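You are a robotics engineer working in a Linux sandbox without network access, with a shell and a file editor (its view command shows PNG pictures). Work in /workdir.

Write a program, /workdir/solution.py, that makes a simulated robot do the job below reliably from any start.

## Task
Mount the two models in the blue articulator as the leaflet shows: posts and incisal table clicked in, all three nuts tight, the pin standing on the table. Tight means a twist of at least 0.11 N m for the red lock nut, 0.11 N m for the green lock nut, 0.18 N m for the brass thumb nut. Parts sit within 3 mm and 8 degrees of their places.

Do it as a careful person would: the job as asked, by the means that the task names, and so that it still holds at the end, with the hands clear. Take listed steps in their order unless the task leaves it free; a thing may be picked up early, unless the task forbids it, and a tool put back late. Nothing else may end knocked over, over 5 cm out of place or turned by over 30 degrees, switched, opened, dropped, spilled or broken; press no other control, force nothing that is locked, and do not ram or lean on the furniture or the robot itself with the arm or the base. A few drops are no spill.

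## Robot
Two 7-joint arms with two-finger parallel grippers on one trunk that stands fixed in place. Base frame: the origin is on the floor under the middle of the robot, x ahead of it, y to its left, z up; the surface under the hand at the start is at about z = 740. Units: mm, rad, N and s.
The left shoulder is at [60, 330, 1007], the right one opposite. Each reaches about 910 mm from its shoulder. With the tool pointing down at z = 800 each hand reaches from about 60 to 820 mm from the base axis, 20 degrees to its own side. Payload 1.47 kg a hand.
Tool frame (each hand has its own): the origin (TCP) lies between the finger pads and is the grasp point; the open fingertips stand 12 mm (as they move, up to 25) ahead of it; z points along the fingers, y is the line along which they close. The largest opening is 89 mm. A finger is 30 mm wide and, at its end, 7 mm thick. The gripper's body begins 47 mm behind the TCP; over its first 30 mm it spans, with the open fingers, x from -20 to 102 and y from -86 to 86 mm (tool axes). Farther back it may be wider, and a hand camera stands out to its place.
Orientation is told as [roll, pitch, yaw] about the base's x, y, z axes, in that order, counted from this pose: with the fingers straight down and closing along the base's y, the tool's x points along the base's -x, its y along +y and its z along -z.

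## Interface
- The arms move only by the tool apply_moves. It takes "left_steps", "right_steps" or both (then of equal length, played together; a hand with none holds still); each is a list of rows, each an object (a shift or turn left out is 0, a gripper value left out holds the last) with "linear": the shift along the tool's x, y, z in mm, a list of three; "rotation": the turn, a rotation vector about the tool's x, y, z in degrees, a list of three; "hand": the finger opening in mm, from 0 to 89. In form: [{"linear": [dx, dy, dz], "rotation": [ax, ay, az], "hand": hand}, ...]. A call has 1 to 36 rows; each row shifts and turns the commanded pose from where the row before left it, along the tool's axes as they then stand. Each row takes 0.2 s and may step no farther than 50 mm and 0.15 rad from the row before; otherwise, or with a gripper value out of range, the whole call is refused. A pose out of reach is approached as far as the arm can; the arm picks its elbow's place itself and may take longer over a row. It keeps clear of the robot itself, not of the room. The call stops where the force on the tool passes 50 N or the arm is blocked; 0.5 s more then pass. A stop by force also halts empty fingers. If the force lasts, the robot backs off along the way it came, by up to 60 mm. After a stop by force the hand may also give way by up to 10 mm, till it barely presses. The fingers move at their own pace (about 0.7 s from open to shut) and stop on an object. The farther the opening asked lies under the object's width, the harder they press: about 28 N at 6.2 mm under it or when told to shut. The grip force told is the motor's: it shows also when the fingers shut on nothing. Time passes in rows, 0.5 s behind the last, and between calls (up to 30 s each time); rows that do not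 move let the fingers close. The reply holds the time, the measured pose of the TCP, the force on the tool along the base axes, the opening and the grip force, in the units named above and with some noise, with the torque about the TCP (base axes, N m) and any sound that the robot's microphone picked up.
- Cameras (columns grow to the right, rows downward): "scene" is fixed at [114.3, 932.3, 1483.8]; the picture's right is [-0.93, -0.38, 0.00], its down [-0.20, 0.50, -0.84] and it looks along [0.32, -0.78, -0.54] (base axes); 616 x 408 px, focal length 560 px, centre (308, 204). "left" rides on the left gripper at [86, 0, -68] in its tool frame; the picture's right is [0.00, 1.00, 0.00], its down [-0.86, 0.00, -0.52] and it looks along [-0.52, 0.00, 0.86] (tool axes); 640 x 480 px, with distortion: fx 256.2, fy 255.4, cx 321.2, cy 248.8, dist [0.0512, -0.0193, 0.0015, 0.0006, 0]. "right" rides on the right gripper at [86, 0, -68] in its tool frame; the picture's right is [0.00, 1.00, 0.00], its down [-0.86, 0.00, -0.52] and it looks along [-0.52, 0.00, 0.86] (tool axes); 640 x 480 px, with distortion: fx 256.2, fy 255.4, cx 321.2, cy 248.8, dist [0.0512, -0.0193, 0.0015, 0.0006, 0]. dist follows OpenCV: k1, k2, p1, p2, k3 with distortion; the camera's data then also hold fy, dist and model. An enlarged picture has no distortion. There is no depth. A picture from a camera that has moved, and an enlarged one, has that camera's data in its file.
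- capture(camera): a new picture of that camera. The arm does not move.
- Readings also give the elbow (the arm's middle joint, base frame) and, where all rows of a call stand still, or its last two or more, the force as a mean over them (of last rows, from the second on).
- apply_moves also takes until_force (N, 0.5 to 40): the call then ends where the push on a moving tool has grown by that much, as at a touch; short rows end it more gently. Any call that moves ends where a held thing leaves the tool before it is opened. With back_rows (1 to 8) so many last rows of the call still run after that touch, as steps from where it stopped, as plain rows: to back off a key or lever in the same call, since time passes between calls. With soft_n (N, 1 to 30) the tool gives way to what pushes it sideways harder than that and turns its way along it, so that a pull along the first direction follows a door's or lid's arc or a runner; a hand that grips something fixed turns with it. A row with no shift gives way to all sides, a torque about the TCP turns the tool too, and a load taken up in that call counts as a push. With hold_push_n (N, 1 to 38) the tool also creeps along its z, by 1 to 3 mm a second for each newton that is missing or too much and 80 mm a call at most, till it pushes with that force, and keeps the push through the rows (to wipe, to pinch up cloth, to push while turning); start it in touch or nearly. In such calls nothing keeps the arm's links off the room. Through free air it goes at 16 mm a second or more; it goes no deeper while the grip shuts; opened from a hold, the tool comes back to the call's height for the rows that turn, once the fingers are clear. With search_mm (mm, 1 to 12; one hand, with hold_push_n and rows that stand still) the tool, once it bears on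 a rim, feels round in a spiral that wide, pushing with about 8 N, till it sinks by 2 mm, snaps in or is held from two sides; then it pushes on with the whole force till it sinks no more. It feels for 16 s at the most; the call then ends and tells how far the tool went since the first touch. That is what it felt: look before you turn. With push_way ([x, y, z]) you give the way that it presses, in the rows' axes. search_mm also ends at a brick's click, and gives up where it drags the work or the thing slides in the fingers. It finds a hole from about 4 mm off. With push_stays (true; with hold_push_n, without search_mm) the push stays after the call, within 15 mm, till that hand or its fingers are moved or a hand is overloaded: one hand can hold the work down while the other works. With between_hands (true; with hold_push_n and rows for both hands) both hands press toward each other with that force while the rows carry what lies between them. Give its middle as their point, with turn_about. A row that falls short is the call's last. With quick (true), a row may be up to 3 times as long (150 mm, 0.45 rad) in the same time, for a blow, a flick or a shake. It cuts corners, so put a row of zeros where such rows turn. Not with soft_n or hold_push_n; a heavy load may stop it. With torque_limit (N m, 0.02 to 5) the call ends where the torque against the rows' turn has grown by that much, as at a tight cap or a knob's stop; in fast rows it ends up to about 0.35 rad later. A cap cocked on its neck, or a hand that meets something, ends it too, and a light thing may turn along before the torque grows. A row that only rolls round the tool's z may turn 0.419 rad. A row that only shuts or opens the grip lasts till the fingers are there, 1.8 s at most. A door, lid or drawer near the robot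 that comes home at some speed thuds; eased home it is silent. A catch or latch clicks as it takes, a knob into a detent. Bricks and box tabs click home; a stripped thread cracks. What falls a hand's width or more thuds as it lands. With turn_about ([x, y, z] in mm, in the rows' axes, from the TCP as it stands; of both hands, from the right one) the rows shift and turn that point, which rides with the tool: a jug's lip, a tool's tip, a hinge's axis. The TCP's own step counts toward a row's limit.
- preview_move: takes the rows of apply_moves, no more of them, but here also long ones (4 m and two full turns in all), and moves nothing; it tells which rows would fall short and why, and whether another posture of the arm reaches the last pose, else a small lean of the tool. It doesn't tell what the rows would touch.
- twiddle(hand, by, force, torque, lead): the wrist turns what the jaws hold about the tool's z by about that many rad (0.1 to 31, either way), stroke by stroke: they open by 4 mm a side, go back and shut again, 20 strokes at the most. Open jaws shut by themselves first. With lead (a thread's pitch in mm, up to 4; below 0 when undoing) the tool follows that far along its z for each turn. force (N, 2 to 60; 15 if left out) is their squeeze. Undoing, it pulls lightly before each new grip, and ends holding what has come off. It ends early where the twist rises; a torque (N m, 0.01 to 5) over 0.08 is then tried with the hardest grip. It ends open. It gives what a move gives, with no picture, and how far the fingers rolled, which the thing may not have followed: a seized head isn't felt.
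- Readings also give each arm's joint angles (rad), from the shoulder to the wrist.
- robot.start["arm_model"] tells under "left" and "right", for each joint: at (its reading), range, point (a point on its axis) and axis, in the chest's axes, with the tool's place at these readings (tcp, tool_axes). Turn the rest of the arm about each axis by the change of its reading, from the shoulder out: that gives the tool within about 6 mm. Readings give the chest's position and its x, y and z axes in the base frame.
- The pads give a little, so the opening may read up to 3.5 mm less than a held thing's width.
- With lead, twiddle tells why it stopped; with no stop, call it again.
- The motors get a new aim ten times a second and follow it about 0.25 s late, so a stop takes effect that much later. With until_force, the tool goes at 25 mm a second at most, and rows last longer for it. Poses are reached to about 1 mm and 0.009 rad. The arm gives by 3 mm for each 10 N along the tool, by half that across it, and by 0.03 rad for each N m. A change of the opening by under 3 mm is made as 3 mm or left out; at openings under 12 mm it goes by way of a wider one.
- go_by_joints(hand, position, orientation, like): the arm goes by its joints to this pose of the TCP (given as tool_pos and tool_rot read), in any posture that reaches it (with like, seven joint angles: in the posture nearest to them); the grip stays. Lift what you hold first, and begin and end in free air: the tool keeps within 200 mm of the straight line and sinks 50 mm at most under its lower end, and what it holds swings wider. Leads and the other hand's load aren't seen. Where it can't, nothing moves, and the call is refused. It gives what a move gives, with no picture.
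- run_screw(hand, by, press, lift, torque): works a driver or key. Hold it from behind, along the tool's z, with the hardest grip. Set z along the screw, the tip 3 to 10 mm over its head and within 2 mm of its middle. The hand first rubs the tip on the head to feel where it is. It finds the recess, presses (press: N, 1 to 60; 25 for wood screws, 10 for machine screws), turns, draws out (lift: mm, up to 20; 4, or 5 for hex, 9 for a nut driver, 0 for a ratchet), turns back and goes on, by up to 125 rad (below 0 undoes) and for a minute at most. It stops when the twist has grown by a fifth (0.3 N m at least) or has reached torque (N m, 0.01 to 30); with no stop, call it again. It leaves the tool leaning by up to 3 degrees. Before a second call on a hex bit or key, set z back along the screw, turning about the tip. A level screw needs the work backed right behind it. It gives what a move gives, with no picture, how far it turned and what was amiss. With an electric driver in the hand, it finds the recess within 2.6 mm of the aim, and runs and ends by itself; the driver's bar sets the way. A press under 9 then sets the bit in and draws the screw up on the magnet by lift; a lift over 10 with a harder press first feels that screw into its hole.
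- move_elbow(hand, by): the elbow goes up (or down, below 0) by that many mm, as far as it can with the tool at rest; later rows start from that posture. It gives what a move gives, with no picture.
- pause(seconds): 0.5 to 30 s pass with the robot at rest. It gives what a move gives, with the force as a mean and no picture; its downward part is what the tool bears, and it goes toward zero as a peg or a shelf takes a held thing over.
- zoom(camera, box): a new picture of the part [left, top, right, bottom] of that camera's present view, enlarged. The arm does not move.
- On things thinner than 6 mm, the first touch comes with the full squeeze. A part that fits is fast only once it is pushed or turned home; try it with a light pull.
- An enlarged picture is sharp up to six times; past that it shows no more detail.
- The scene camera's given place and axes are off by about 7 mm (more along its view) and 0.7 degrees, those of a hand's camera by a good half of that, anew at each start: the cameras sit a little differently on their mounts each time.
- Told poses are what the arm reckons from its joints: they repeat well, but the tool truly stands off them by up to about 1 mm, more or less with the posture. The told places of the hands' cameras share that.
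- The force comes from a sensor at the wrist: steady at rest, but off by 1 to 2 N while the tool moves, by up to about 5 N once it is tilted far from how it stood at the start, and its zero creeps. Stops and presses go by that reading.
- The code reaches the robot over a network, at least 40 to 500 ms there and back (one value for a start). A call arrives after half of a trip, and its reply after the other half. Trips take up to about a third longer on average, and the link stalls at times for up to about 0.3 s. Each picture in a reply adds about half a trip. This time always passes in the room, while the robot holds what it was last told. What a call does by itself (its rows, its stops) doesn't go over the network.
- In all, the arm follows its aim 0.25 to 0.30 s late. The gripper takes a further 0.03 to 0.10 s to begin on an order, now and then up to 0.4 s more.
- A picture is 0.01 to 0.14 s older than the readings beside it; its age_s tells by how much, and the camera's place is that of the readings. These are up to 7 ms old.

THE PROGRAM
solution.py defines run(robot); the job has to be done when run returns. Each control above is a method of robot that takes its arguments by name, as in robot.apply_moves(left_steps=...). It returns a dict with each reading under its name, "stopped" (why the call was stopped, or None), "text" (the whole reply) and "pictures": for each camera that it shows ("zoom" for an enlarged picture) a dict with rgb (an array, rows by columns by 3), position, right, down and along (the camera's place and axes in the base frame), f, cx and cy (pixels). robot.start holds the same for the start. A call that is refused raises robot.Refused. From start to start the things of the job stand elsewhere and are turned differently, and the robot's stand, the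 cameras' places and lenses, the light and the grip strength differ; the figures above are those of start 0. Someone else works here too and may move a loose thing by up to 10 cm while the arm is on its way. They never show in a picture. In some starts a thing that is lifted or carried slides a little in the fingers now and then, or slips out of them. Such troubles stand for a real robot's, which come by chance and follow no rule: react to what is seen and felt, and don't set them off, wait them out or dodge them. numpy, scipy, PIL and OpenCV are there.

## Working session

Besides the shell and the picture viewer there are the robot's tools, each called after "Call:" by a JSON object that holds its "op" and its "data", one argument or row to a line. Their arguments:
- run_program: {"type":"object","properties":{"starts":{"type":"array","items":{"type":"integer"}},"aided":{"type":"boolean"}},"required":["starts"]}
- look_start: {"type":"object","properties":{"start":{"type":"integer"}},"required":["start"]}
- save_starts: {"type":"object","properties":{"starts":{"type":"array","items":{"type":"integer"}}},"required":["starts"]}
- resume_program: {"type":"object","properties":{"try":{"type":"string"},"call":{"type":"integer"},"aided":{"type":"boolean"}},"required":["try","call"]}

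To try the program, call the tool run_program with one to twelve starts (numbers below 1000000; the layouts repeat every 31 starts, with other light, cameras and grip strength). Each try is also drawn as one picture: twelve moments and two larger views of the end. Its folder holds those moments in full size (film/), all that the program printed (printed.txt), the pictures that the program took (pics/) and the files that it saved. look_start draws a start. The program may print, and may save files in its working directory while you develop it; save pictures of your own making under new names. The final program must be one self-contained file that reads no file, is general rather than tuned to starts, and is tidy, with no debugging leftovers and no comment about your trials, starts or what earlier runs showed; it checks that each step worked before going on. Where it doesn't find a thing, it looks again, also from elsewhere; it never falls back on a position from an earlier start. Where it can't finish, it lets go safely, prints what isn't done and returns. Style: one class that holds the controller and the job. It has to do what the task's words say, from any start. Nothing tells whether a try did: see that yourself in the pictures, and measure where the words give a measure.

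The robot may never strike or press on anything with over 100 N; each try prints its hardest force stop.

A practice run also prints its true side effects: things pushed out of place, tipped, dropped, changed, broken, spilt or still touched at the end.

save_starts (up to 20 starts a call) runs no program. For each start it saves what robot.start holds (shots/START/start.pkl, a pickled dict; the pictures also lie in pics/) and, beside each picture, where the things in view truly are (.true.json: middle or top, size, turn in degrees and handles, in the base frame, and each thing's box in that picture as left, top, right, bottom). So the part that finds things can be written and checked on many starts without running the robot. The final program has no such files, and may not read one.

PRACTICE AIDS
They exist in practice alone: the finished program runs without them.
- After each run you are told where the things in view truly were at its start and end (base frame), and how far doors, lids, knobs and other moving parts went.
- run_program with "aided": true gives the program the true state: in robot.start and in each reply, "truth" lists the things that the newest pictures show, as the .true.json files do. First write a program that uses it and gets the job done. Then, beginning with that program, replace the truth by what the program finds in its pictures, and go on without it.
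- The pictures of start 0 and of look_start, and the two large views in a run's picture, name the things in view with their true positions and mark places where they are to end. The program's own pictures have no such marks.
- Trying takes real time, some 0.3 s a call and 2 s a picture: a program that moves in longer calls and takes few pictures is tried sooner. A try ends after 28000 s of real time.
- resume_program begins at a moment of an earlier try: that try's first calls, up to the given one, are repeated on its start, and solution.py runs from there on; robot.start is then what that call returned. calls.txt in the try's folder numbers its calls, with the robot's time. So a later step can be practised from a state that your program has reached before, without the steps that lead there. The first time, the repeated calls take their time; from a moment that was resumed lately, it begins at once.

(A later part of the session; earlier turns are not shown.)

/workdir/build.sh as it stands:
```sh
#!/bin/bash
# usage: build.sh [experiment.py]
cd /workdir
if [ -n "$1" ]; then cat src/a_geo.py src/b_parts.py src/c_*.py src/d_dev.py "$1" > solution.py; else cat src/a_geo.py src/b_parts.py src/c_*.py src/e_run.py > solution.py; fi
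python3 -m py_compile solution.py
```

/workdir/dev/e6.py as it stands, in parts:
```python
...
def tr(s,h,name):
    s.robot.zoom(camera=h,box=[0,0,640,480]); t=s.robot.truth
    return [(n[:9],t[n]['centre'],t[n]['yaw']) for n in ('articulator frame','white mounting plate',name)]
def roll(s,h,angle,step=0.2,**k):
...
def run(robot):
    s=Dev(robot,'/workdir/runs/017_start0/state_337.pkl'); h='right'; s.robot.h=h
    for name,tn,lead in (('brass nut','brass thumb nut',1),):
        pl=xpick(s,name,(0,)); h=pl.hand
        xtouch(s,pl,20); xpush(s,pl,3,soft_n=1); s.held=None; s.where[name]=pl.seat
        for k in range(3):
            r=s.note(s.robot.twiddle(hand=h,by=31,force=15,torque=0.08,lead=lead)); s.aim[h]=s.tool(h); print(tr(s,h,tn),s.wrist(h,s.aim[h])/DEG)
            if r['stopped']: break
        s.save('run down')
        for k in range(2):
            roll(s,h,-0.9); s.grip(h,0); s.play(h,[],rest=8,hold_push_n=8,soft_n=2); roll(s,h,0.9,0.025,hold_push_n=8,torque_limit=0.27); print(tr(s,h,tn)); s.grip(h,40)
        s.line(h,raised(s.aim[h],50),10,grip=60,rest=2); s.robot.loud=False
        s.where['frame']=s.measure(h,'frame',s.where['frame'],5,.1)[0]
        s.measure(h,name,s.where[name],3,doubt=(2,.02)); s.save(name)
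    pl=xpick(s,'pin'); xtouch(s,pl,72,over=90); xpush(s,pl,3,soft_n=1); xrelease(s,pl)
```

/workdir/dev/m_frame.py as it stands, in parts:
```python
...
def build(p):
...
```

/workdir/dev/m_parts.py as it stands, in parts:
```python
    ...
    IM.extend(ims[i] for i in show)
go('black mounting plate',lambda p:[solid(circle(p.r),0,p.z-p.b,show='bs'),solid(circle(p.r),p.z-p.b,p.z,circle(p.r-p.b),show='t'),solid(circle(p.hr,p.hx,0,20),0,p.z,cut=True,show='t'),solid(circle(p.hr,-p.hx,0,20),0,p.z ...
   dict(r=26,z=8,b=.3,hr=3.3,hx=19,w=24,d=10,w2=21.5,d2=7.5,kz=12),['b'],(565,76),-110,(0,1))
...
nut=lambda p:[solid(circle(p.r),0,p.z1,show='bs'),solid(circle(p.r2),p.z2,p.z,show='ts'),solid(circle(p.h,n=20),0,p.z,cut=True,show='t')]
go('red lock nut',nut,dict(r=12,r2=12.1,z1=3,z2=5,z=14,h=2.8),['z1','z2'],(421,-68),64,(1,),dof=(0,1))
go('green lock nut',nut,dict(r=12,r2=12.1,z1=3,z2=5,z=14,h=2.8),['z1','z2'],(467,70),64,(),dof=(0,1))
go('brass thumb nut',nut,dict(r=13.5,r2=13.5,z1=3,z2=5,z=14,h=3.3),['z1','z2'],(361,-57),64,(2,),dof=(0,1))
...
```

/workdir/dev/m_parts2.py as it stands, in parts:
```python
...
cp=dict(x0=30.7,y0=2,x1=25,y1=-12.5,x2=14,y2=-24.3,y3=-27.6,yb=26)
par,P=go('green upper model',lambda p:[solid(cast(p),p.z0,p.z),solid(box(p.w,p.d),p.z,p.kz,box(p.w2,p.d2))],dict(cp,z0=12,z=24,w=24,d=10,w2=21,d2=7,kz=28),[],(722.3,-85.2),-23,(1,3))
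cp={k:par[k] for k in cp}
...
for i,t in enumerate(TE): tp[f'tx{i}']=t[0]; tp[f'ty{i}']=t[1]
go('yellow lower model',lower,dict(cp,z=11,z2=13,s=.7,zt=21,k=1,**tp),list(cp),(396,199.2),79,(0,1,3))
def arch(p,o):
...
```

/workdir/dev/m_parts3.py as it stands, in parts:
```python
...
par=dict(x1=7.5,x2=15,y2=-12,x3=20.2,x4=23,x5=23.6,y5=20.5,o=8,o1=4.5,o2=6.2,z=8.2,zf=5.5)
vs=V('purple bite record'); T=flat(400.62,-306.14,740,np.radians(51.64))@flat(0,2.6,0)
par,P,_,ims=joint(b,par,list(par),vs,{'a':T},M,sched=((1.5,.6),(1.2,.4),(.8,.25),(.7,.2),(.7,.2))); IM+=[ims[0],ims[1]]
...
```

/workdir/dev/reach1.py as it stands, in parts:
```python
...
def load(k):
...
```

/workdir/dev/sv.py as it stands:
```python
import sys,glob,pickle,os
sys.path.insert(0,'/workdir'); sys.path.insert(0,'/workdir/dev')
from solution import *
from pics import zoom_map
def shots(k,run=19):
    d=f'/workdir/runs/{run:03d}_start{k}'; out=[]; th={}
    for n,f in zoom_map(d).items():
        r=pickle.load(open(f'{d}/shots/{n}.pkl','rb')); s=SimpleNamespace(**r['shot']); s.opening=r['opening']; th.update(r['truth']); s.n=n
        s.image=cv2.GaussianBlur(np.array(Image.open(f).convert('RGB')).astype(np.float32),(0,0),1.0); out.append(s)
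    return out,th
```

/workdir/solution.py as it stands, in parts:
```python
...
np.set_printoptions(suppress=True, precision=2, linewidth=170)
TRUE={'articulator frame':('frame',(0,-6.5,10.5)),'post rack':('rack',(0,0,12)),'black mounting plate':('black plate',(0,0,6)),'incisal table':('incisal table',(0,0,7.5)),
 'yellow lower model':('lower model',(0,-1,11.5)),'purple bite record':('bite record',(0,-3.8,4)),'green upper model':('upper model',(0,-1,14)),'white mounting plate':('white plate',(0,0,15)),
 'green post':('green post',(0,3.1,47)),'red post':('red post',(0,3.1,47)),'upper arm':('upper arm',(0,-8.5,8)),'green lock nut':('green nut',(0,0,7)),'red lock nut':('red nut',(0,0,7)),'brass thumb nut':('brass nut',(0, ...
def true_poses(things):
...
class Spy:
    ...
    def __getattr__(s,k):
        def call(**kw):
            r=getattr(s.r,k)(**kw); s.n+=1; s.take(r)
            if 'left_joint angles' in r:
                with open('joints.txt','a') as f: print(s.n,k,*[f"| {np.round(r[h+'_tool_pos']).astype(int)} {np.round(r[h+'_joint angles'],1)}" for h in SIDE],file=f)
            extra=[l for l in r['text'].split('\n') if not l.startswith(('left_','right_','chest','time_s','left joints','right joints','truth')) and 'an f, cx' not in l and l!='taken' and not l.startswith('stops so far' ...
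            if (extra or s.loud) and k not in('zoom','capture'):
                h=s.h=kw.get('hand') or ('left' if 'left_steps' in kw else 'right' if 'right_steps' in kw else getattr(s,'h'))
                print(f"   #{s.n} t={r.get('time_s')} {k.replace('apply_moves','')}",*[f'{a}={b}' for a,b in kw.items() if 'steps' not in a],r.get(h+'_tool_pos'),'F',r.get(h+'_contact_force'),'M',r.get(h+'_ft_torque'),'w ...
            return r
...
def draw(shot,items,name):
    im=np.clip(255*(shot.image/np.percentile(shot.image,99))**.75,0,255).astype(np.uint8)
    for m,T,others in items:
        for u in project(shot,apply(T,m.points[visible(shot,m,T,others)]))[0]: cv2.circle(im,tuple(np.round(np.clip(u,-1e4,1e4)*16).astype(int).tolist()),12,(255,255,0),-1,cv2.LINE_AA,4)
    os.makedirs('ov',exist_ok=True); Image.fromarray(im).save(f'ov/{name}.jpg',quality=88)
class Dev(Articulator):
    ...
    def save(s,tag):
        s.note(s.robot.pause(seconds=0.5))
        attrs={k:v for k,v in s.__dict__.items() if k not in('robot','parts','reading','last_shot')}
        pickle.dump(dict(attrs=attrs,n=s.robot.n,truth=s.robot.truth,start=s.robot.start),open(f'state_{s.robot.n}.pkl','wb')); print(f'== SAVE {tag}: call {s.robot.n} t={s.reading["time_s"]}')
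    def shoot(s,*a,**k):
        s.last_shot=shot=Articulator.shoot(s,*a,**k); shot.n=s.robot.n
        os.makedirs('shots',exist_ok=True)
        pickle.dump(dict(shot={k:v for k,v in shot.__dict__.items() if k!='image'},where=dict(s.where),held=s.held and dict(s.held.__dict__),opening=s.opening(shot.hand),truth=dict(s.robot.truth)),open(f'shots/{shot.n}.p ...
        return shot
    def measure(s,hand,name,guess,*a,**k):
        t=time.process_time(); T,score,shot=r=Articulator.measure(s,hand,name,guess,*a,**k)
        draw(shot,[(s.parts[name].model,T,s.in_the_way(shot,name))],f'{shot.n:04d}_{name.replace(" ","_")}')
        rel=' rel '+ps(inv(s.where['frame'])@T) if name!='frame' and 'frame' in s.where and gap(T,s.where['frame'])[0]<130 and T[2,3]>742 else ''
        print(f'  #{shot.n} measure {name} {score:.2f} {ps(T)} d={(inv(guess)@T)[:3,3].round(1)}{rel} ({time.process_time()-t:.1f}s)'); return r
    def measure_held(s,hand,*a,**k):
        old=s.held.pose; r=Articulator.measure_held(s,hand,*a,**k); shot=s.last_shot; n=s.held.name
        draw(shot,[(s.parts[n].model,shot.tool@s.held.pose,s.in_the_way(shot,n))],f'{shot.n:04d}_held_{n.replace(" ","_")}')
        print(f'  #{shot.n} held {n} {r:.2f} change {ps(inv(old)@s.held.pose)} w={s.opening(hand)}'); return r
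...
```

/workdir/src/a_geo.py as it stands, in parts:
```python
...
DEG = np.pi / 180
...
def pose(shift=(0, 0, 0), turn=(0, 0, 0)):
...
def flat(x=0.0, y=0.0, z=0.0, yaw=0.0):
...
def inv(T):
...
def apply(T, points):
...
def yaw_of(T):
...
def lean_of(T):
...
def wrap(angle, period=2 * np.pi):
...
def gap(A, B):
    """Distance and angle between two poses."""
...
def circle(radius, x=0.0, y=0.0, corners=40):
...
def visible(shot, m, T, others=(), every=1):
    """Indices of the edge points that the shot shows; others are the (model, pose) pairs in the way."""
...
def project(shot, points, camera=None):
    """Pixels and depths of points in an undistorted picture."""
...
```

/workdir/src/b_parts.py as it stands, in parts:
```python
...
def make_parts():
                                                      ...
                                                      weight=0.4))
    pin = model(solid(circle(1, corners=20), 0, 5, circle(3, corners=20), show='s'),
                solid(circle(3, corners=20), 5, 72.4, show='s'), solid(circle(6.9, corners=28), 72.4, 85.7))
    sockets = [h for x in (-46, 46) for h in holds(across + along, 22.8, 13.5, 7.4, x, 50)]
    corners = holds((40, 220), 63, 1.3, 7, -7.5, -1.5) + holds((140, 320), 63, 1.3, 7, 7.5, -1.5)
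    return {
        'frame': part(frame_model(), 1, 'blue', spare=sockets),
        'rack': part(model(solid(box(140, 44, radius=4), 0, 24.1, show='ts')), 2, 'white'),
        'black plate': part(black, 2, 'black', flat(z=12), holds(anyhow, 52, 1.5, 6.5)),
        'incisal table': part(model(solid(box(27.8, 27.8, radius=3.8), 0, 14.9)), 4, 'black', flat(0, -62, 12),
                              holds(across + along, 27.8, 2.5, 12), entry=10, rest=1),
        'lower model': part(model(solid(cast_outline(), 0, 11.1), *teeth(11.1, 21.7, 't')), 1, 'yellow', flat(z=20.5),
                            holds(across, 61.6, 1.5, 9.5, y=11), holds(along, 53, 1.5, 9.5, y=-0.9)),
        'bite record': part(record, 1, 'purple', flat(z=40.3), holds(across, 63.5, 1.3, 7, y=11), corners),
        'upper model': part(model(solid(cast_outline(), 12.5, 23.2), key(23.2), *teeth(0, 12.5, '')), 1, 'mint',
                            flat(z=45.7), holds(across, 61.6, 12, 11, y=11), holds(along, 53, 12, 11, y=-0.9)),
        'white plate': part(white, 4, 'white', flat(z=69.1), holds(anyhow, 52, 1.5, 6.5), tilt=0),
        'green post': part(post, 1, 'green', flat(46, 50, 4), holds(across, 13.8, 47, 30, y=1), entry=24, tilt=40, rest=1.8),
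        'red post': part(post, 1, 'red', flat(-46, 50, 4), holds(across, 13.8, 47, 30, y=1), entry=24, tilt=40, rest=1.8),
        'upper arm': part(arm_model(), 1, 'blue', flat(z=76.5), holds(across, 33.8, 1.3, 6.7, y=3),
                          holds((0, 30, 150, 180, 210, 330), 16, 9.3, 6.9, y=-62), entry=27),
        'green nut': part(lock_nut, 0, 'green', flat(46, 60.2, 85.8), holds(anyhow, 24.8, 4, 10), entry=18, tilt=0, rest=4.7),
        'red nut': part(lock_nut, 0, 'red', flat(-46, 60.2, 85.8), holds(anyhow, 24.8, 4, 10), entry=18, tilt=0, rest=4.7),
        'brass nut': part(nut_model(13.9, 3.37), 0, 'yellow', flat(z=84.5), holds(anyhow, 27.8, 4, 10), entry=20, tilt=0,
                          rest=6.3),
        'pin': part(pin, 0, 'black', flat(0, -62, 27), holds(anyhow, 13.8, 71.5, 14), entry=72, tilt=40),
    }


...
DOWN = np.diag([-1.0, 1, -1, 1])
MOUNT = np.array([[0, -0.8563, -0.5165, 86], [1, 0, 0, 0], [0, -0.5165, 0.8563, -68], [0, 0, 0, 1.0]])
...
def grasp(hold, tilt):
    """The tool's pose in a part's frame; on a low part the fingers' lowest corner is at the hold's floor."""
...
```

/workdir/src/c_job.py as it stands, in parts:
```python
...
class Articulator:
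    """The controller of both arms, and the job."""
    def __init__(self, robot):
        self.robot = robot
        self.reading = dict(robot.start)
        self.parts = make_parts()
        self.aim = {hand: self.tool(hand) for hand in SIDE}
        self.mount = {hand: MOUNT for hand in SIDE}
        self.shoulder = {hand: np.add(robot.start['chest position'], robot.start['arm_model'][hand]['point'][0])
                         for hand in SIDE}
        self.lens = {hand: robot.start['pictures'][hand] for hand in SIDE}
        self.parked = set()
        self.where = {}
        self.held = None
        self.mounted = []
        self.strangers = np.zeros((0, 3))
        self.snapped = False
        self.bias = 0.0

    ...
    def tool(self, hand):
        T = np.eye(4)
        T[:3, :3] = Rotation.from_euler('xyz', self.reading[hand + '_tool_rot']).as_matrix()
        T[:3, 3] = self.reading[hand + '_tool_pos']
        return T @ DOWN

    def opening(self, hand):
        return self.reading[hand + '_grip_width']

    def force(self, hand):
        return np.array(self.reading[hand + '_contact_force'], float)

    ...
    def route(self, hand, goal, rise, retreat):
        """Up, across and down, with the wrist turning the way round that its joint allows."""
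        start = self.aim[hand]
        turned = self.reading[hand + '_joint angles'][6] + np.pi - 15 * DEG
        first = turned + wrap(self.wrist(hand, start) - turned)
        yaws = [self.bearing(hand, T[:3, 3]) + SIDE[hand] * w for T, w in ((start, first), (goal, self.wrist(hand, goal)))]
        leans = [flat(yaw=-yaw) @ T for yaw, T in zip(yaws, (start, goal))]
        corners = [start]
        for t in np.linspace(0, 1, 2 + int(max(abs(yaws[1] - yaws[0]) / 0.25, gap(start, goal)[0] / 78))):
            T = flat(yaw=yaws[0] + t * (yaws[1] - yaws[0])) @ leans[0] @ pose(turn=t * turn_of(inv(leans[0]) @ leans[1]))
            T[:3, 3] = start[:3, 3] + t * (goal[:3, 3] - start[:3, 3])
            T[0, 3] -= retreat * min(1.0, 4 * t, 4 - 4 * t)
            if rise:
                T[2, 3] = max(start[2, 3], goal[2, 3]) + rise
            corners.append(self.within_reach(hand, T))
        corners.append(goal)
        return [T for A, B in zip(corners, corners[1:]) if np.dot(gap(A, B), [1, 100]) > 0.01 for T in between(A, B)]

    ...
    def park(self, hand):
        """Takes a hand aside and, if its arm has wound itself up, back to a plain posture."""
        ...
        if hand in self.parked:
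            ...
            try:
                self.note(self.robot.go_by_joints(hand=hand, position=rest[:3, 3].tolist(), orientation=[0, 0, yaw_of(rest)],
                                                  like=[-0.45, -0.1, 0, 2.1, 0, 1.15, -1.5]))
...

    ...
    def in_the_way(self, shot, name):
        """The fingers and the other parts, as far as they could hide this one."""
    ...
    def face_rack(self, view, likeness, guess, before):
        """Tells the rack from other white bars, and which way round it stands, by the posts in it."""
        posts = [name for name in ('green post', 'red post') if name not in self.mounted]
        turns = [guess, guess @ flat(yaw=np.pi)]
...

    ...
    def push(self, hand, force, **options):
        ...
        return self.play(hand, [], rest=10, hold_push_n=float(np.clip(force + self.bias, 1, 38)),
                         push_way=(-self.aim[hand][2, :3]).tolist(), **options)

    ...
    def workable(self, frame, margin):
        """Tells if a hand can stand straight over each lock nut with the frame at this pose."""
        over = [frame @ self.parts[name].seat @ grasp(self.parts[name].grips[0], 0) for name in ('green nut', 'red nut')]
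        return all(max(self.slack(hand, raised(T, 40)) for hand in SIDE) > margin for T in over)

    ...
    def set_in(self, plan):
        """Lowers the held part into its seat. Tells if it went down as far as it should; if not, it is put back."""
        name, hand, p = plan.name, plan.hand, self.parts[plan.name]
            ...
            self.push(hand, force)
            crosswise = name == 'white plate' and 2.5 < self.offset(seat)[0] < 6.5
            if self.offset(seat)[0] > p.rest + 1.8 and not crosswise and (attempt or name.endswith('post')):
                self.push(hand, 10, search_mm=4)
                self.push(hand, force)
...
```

```bash
cd /workdir && cat > src/d_dev.py <<'E'

# ================================================================ DEV HARNESS
import pickle, os, time, traceback
from PIL import Image
np.set_printoptions(suppress=True, precision=2, linewidth=170)
TRUE={'articulator frame':('frame',(0,-6.5,10.5)),'post rack':('rack',(0,0,12)),'black mounting plate':('black plate',(0,0,6)),'incisal table':('incisal table',(0,0,7.5)),
 'yellow lower model':('lower model',(0,-1,11.5)),'purple bite record':('bite record',(0,-3.8,4)),'green upper model':('upper model',(0,-1,14)),'white mounting plate':('white plate',(0,0,15)),
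 'green post':('green post',(0,3.1,47)),'red post':('red post',(0,3.1,47)),'upper arm':('upper arm',(0,-8.5,8)),'green lock nut':('green nut',(0,0,7)),'red lock nut':('red nut',(0,0,7)),'brass thumb nut':('brass nut',(0,0,7)),'incisal pin':('pin',(0,0,43))}
def true_poses(things):
    return {TRUE[t['name']][0]:flat(*t['centre'],t['yaw']*DEG)@pose(-np.array(TRUE[t['name']][1])) for t in things or [] if t['name'] in TRUE}
def ps(T): return f"{T[:3,3].round(1)} rpy{(Rotation.from_matrix(T[:3,:3]).as_euler('xyz')/DEG).round(1)}"
def log(*a):
    with open('log.txt','a') as f: print(*a,file=f)
class Spy:
    def __init__(s,robot): s.r=robot; s.start=robot.start; s.Refused=robot.Refused; s.n=0; s.truth={}; s.fresh={}; s.loud=False; s.h='right'; s.t=0; s.take(robot.start)
    def take(s,r):
        if r.get('truth'): s.fresh={t['name']:t for t in r['truth']}; s.truth.update(s.fresh)
    def __getattr__(s,k):
        def call(**kw):
            try: r=getattr(s.r,k)(**kw)
            except s.Refused as e: log('REFUSED',k,e); s.n+=1; raise
            s.n+=1; s.take(r); s.t=r.get('time_s',s.t)
            if k not in('zoom','capture'):
                extra=[l for l in r['text'].split('\n') if not l.startswith(('left_','right_','chest','time_s','left joints','right joints','truth')) and 'an f, cx' not in l and l!='taken' and not l.startswith('stops so far')]
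                h=s.h=kw.get('hand') or ('left' if 'left_steps' in kw else 'right' if 'right_steps' in kw else s.h)
                line=' '.join(map(str,(f"   #{s.n} t={r.get('time_s')} {h[0]} {k.replace('apply_moves','')}",*[f'{a}={b}' for a,b in kw.items() if 'steps' not in a and a not in('push_way','like','position','orientation','hand')],r.get(h+'_tool_pos'),'F',r.get(h+'_contact_force'),'w',r.get(h+'_grip_width'),'|',' / '.join(extra).replace('the commanded pose now lies on the row','@').split('@')[0].replace('the force on the tool changed by as much as was asked','TOUCH')[:330])))
                with open('all.txt','a') as f: print(line,'M',r.get(h+'_ft_torque'),np.round(r[h+'_joint angles'],1),file=f)
                if extra or s.loud: log(line)
            return r
        return call
def draw(shot,items,name):
    im=np.clip(255*(shot.image/np.percentile(shot.image,99))**.75,0,255).astype(np.uint8)
    for m,T,others in items:
        for u in project(shot,apply(T,m.points[visible(shot,m,T,others)]))[0]: cv2.circle(im,tuple(np.round(np.clip(u,-1e4,1e4)*16).astype(int).tolist()),12,(255,255,0),-1,cv2.LINE_AA,4)
    os.makedirs('ov',exist_ok=True); Image.fromarray(im).save(f'ov/{name}.jpg',quality=88)
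class Dev(Articulator):
    def __init__(s,robot,state=None):
        spy=Spy(robot)
        if state:
            d=pickle.load(open(state,'rb')); spy.start={**d['start'],**robot.start,'pictures':d['start']['pictures']}; spy.n=d['n']; spy.truth={**d['truth'],**spy.truth}
        Articulator.__init__(s,spy); s.events=[]
        if state:
            for k,v in d['attrs'].items(): setattr(s,k,v)
    def save(s,tag):
        attrs={k:v for k,v in s.__dict__.items() if k not in('robot','parts','last_shot')}
        attrs['reading']={k:v for k,v in s.reading.items() if k not in('pictures',)}
        os.makedirs('st',exist_ok=True)
        pickle.dump(dict(attrs=attrs,n=s.robot.n,truth=s.robot.truth,start=s.robot.start),open(f'st/{s.robot.n}.pkl','wb')); log(f'==== {tag}: call {s.robot.n} t={s.reading["time_s"]}')
    def event(s,text): s.events.append(f'#{s.robot.n} {text}'); log('!!',text)
    def shoot(s,*a,**k):
        s.last_shot=shot=Articulator.shoot(s,*a,**k); shot.n=s.robot.n
        os.makedirs('shots',exist_ok=True)
        pickle.dump(dict(shot={k:v for k,v in shot.__dict__.items() if k!='image'},where=dict(s.where),held=s.held and dict(s.held.__dict__),opening=s.opening(shot.hand),truth=dict(s.robot.truth)),open(f'shots/{shot.n}.pkl','wb'))
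        return shot
    def err(s,name,T):
        t=[t for n,t in s.robot.fresh.items() if n in TRUE and TRUE[n][0]==name]
        if not t: return ''
        t=t[0]; f=s.parts[name].fold
        return f" err{(apply(T,TRUE[t['name']][1])-t['centre']).round(1)}"+(f" {wrap(yaw_of(T)-t['yaw']*DEG,2*np.pi/f)/DEG:.0f}" if f else '')+(f" tilt {t['tilt']}" if t.get('tilt') else '')
    def measure(s,hand,name,guess,*a,**k):
        T,score,shot=r=Articulator.measure(s,hand,name,guess,*a,**k)
        draw(shot,[(s.parts[name].model,T,s.in_the_way(shot,name))],f'{shot.n:04d}_{name.replace(" ","_")}')
        log(f'  #{shot.n} measure {name} {score:.2f} {ps(T)} d={(inv(guess)@T)[:3,3].round(1)}{s.err(name,T)}'); return r
    def measure_held(s,hand,*a,**k):
        old=s.held.pose; r=Articulator.measure_held(s,hand,*a,**k); shot=s.last_shot; n=s.held.name
        draw(shot,[(s.parts[n].model,shot.tool@s.held.pose,s.in_the_way(shot,n))],f'{shot.n:04d}_held_{n.replace(" ","_")}')
        d,a=gap(old,s.held.pose)
        if d>2 or a>3*DEG or r<0.4: s.event(f'held {n} score {r:.2f} changed {d:.1f} mm {a/DEG:.1f} deg')
        log(f'  #{shot.n} held {n} {r:.2f} change {ps(inv(old)@s.held.pose)} w={s.opening(hand)}{s.err(n,shot.tool@s.held.pose)}'); return r
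    def offset(s,seat):
        r=Articulator.offset(s,seat); t=f'  offset {ps(inv(seat)@s.tool(s.held.hand)@s.held.pose)} F{s.force(s.held.hand)} bias {s.bias}'
        if t!=getattr(s,'_t',''): log(t)
        s._t=t; return r
    def install(s,name):
        s.save(name); return Articulator.install(s,name)
    def pick(s,pl):
        log(f'PICK {pl.name} {pl.hand} lean {lean_of(pl.grasp@DOWN)/DEG:.0f} cost {pl.cost:.0f}'); r=Articulator.pick(s,pl)
        if not r: s.event('pick failed '+pl.name)
        return r
    def push(s,hand,force,**k):
        if 'search_mm' in k: s.event('search '+str(s.held and s.held.name))
        s.robot.loud=True; r=Articulator.push(s,hand,force,**k); s.robot.loud=False; return r
    def survey(s,names,everywhere=False):
        if not everywhere: s.event(f'survey {names}')
        return Articulator.survey(s,names,everywhere)
    def calibrate(s,hand):
        r=Articulator.calibrate(s,hand); log('CAL',hand,r,ps(inv(MOUNT)@s.mount[hand]))
        if not r: s.event('calibration failed '+hand)
        return r
    def fly(s,hand,goal,*a,**k):
        r=Articulator.fly(s,hand,goal,*a,**k)
        if not r: s.event(f'fly short {gap(s.tool(hand),goal)[0]:.0f} mm')
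        return r
    def set_aside(s,name,*a): s.event('aside '+name); return Articulator.set_aside(s,name,*a)
    def put_back(s,*a): s.event('put back '+s.held.name); return Articulator.put_back(s,*a)
    def plan_shift(s): r=Articulator.plan_shift(s); s.event(f'shift {(r[0]-s.where["frame"])[:2,3].round()} {r[2]}'); return r
    def set_in(s,pl):
        r=Articulator.set_in(s,pl)
        if not r: s.event('set_in failed '+pl.name)
        return r
    def sits(s,hand,name):
        r=Articulator.sits(s,hand,name)
        if not r: s.event('does not sit '+name)
        return r
    def feel_top(s,name,top):
        h,G=r=Articulator.feel_top(s,name,top); log('  top felt',name,ps(inv(G)@s.tool(h))); return r
    def go(s):
        t=time.time()
        try: s.run()
        except Exception: print(traceback.format_exc()[-900:])
        print(f't={s.robot.t} real={time.time()-t:.0f} calls={s.robot.n};','; '.join(s.events)[:900])
E
cat > dev/full.py <<'E'
def run(robot):
    Dev(robot).go()
E
./build.sh dev/full.py
```

```text
(no output)
```

Call:
{"op": "run_program", "data": {
  "starts": [0],
  "aided": true
}}

```text
start 0: the program ran to its end; ended at 1339 s after 450 calls; force stops 0; side effects: none; picture: runs/020_start0/film.png
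truly, at the start (base frame, mm): articulator frame middle [556.0, -57.0, 750.0], turned -84.0 degrees; incisal pin middle [695.0, 70.0, 789.0], turned -105.0 degrees; black mounting plate middle [565.0, 76.0, 746.0], turned -110.0 degrees; white mounting plate middle [596.0, 182.0, 755.0], turned -55.0 degrees; yellow lower model middle [397.0, 199.0, 752.0], turned 79.0 degrees; purple bite record middle [401.0, -307.0, 744.0], turned 52.0 degrees; green upper model middle [722.0, -86.0, 754.0], turned -23.0 degrees; upper arm middle [618.0, -245.0, 748.0], turned 172.0 degrees; red post middle [710.0, 115.0, 793.0], turned -105.0 degrees; red lock nut middle [421.0, -68.0, 747.0], turned 64.0 degrees; green post middle [723.0, 165.0, 793.0], turned -105.0 degrees; green lock nut middle [467.0, 70.0, 747.0], turned 162.0 degrees; incisal table middle [506.0, -157.0, 747.0], turned -2.0 degrees; brass thumb nut middle [361.0, -57.0, 747.0], turned 157.0 degrees; small steel ring middle [499.0, 345.0, 767.0], turned -90.0 degrees; premolar die middle [519.0, -384.0, 763.0], turned -90.0 degrees
truly, at the end (base frame, mm): articulator frame middle [556.0, -57.0, 750.0], turned -84.0 degrees; incisal pin middle [502.0, -62.0, 810.0], turned 126.0 degrees; black mounting plate middle [563.0, -57.0, 758.0], turned 95.0 degrees; white mounting plate middle [563.0, -57.0, 824.0], turned 91.0 degrees; yellow lower model middle [562.0, -57.0, 772.0], turned -86.0 degrees; purple bite record middle [559.0, -57.0, 784.0], turned -87.0 degrees; green upper model middle [562.0, -57.0, 800.0], turned -89.0 degrees; upper arm middle [555.0, -57.0, 825.0], turned -85.0 degrees; red post middle [611.0, -5.0, 791.0], turned -84.0 degrees; red lock nut middle [618.0, -4.0, 833.0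], turned 10.0 degrees; green post middle [621.0, -97.0, 791.0], turned -84.0 degrees; green lock nut middle [628.0, -96.0, 833.0], turned 78.0 degrees; incisal table middle [501.0, -63.0, 760.0], turned 6.0 degrees; brass thumb nut middle [563.0, -57.0, 832.0], turned -56.0 degrees; left incisor segment middle [520.0, -486.0, 765.0], turned -90.0 degrees; bridge die middle [519.0, -452.0, 763.0], turned -90.0 degrees
All parts are mounted.
t=1339.1 real=1864 calls=450;
```

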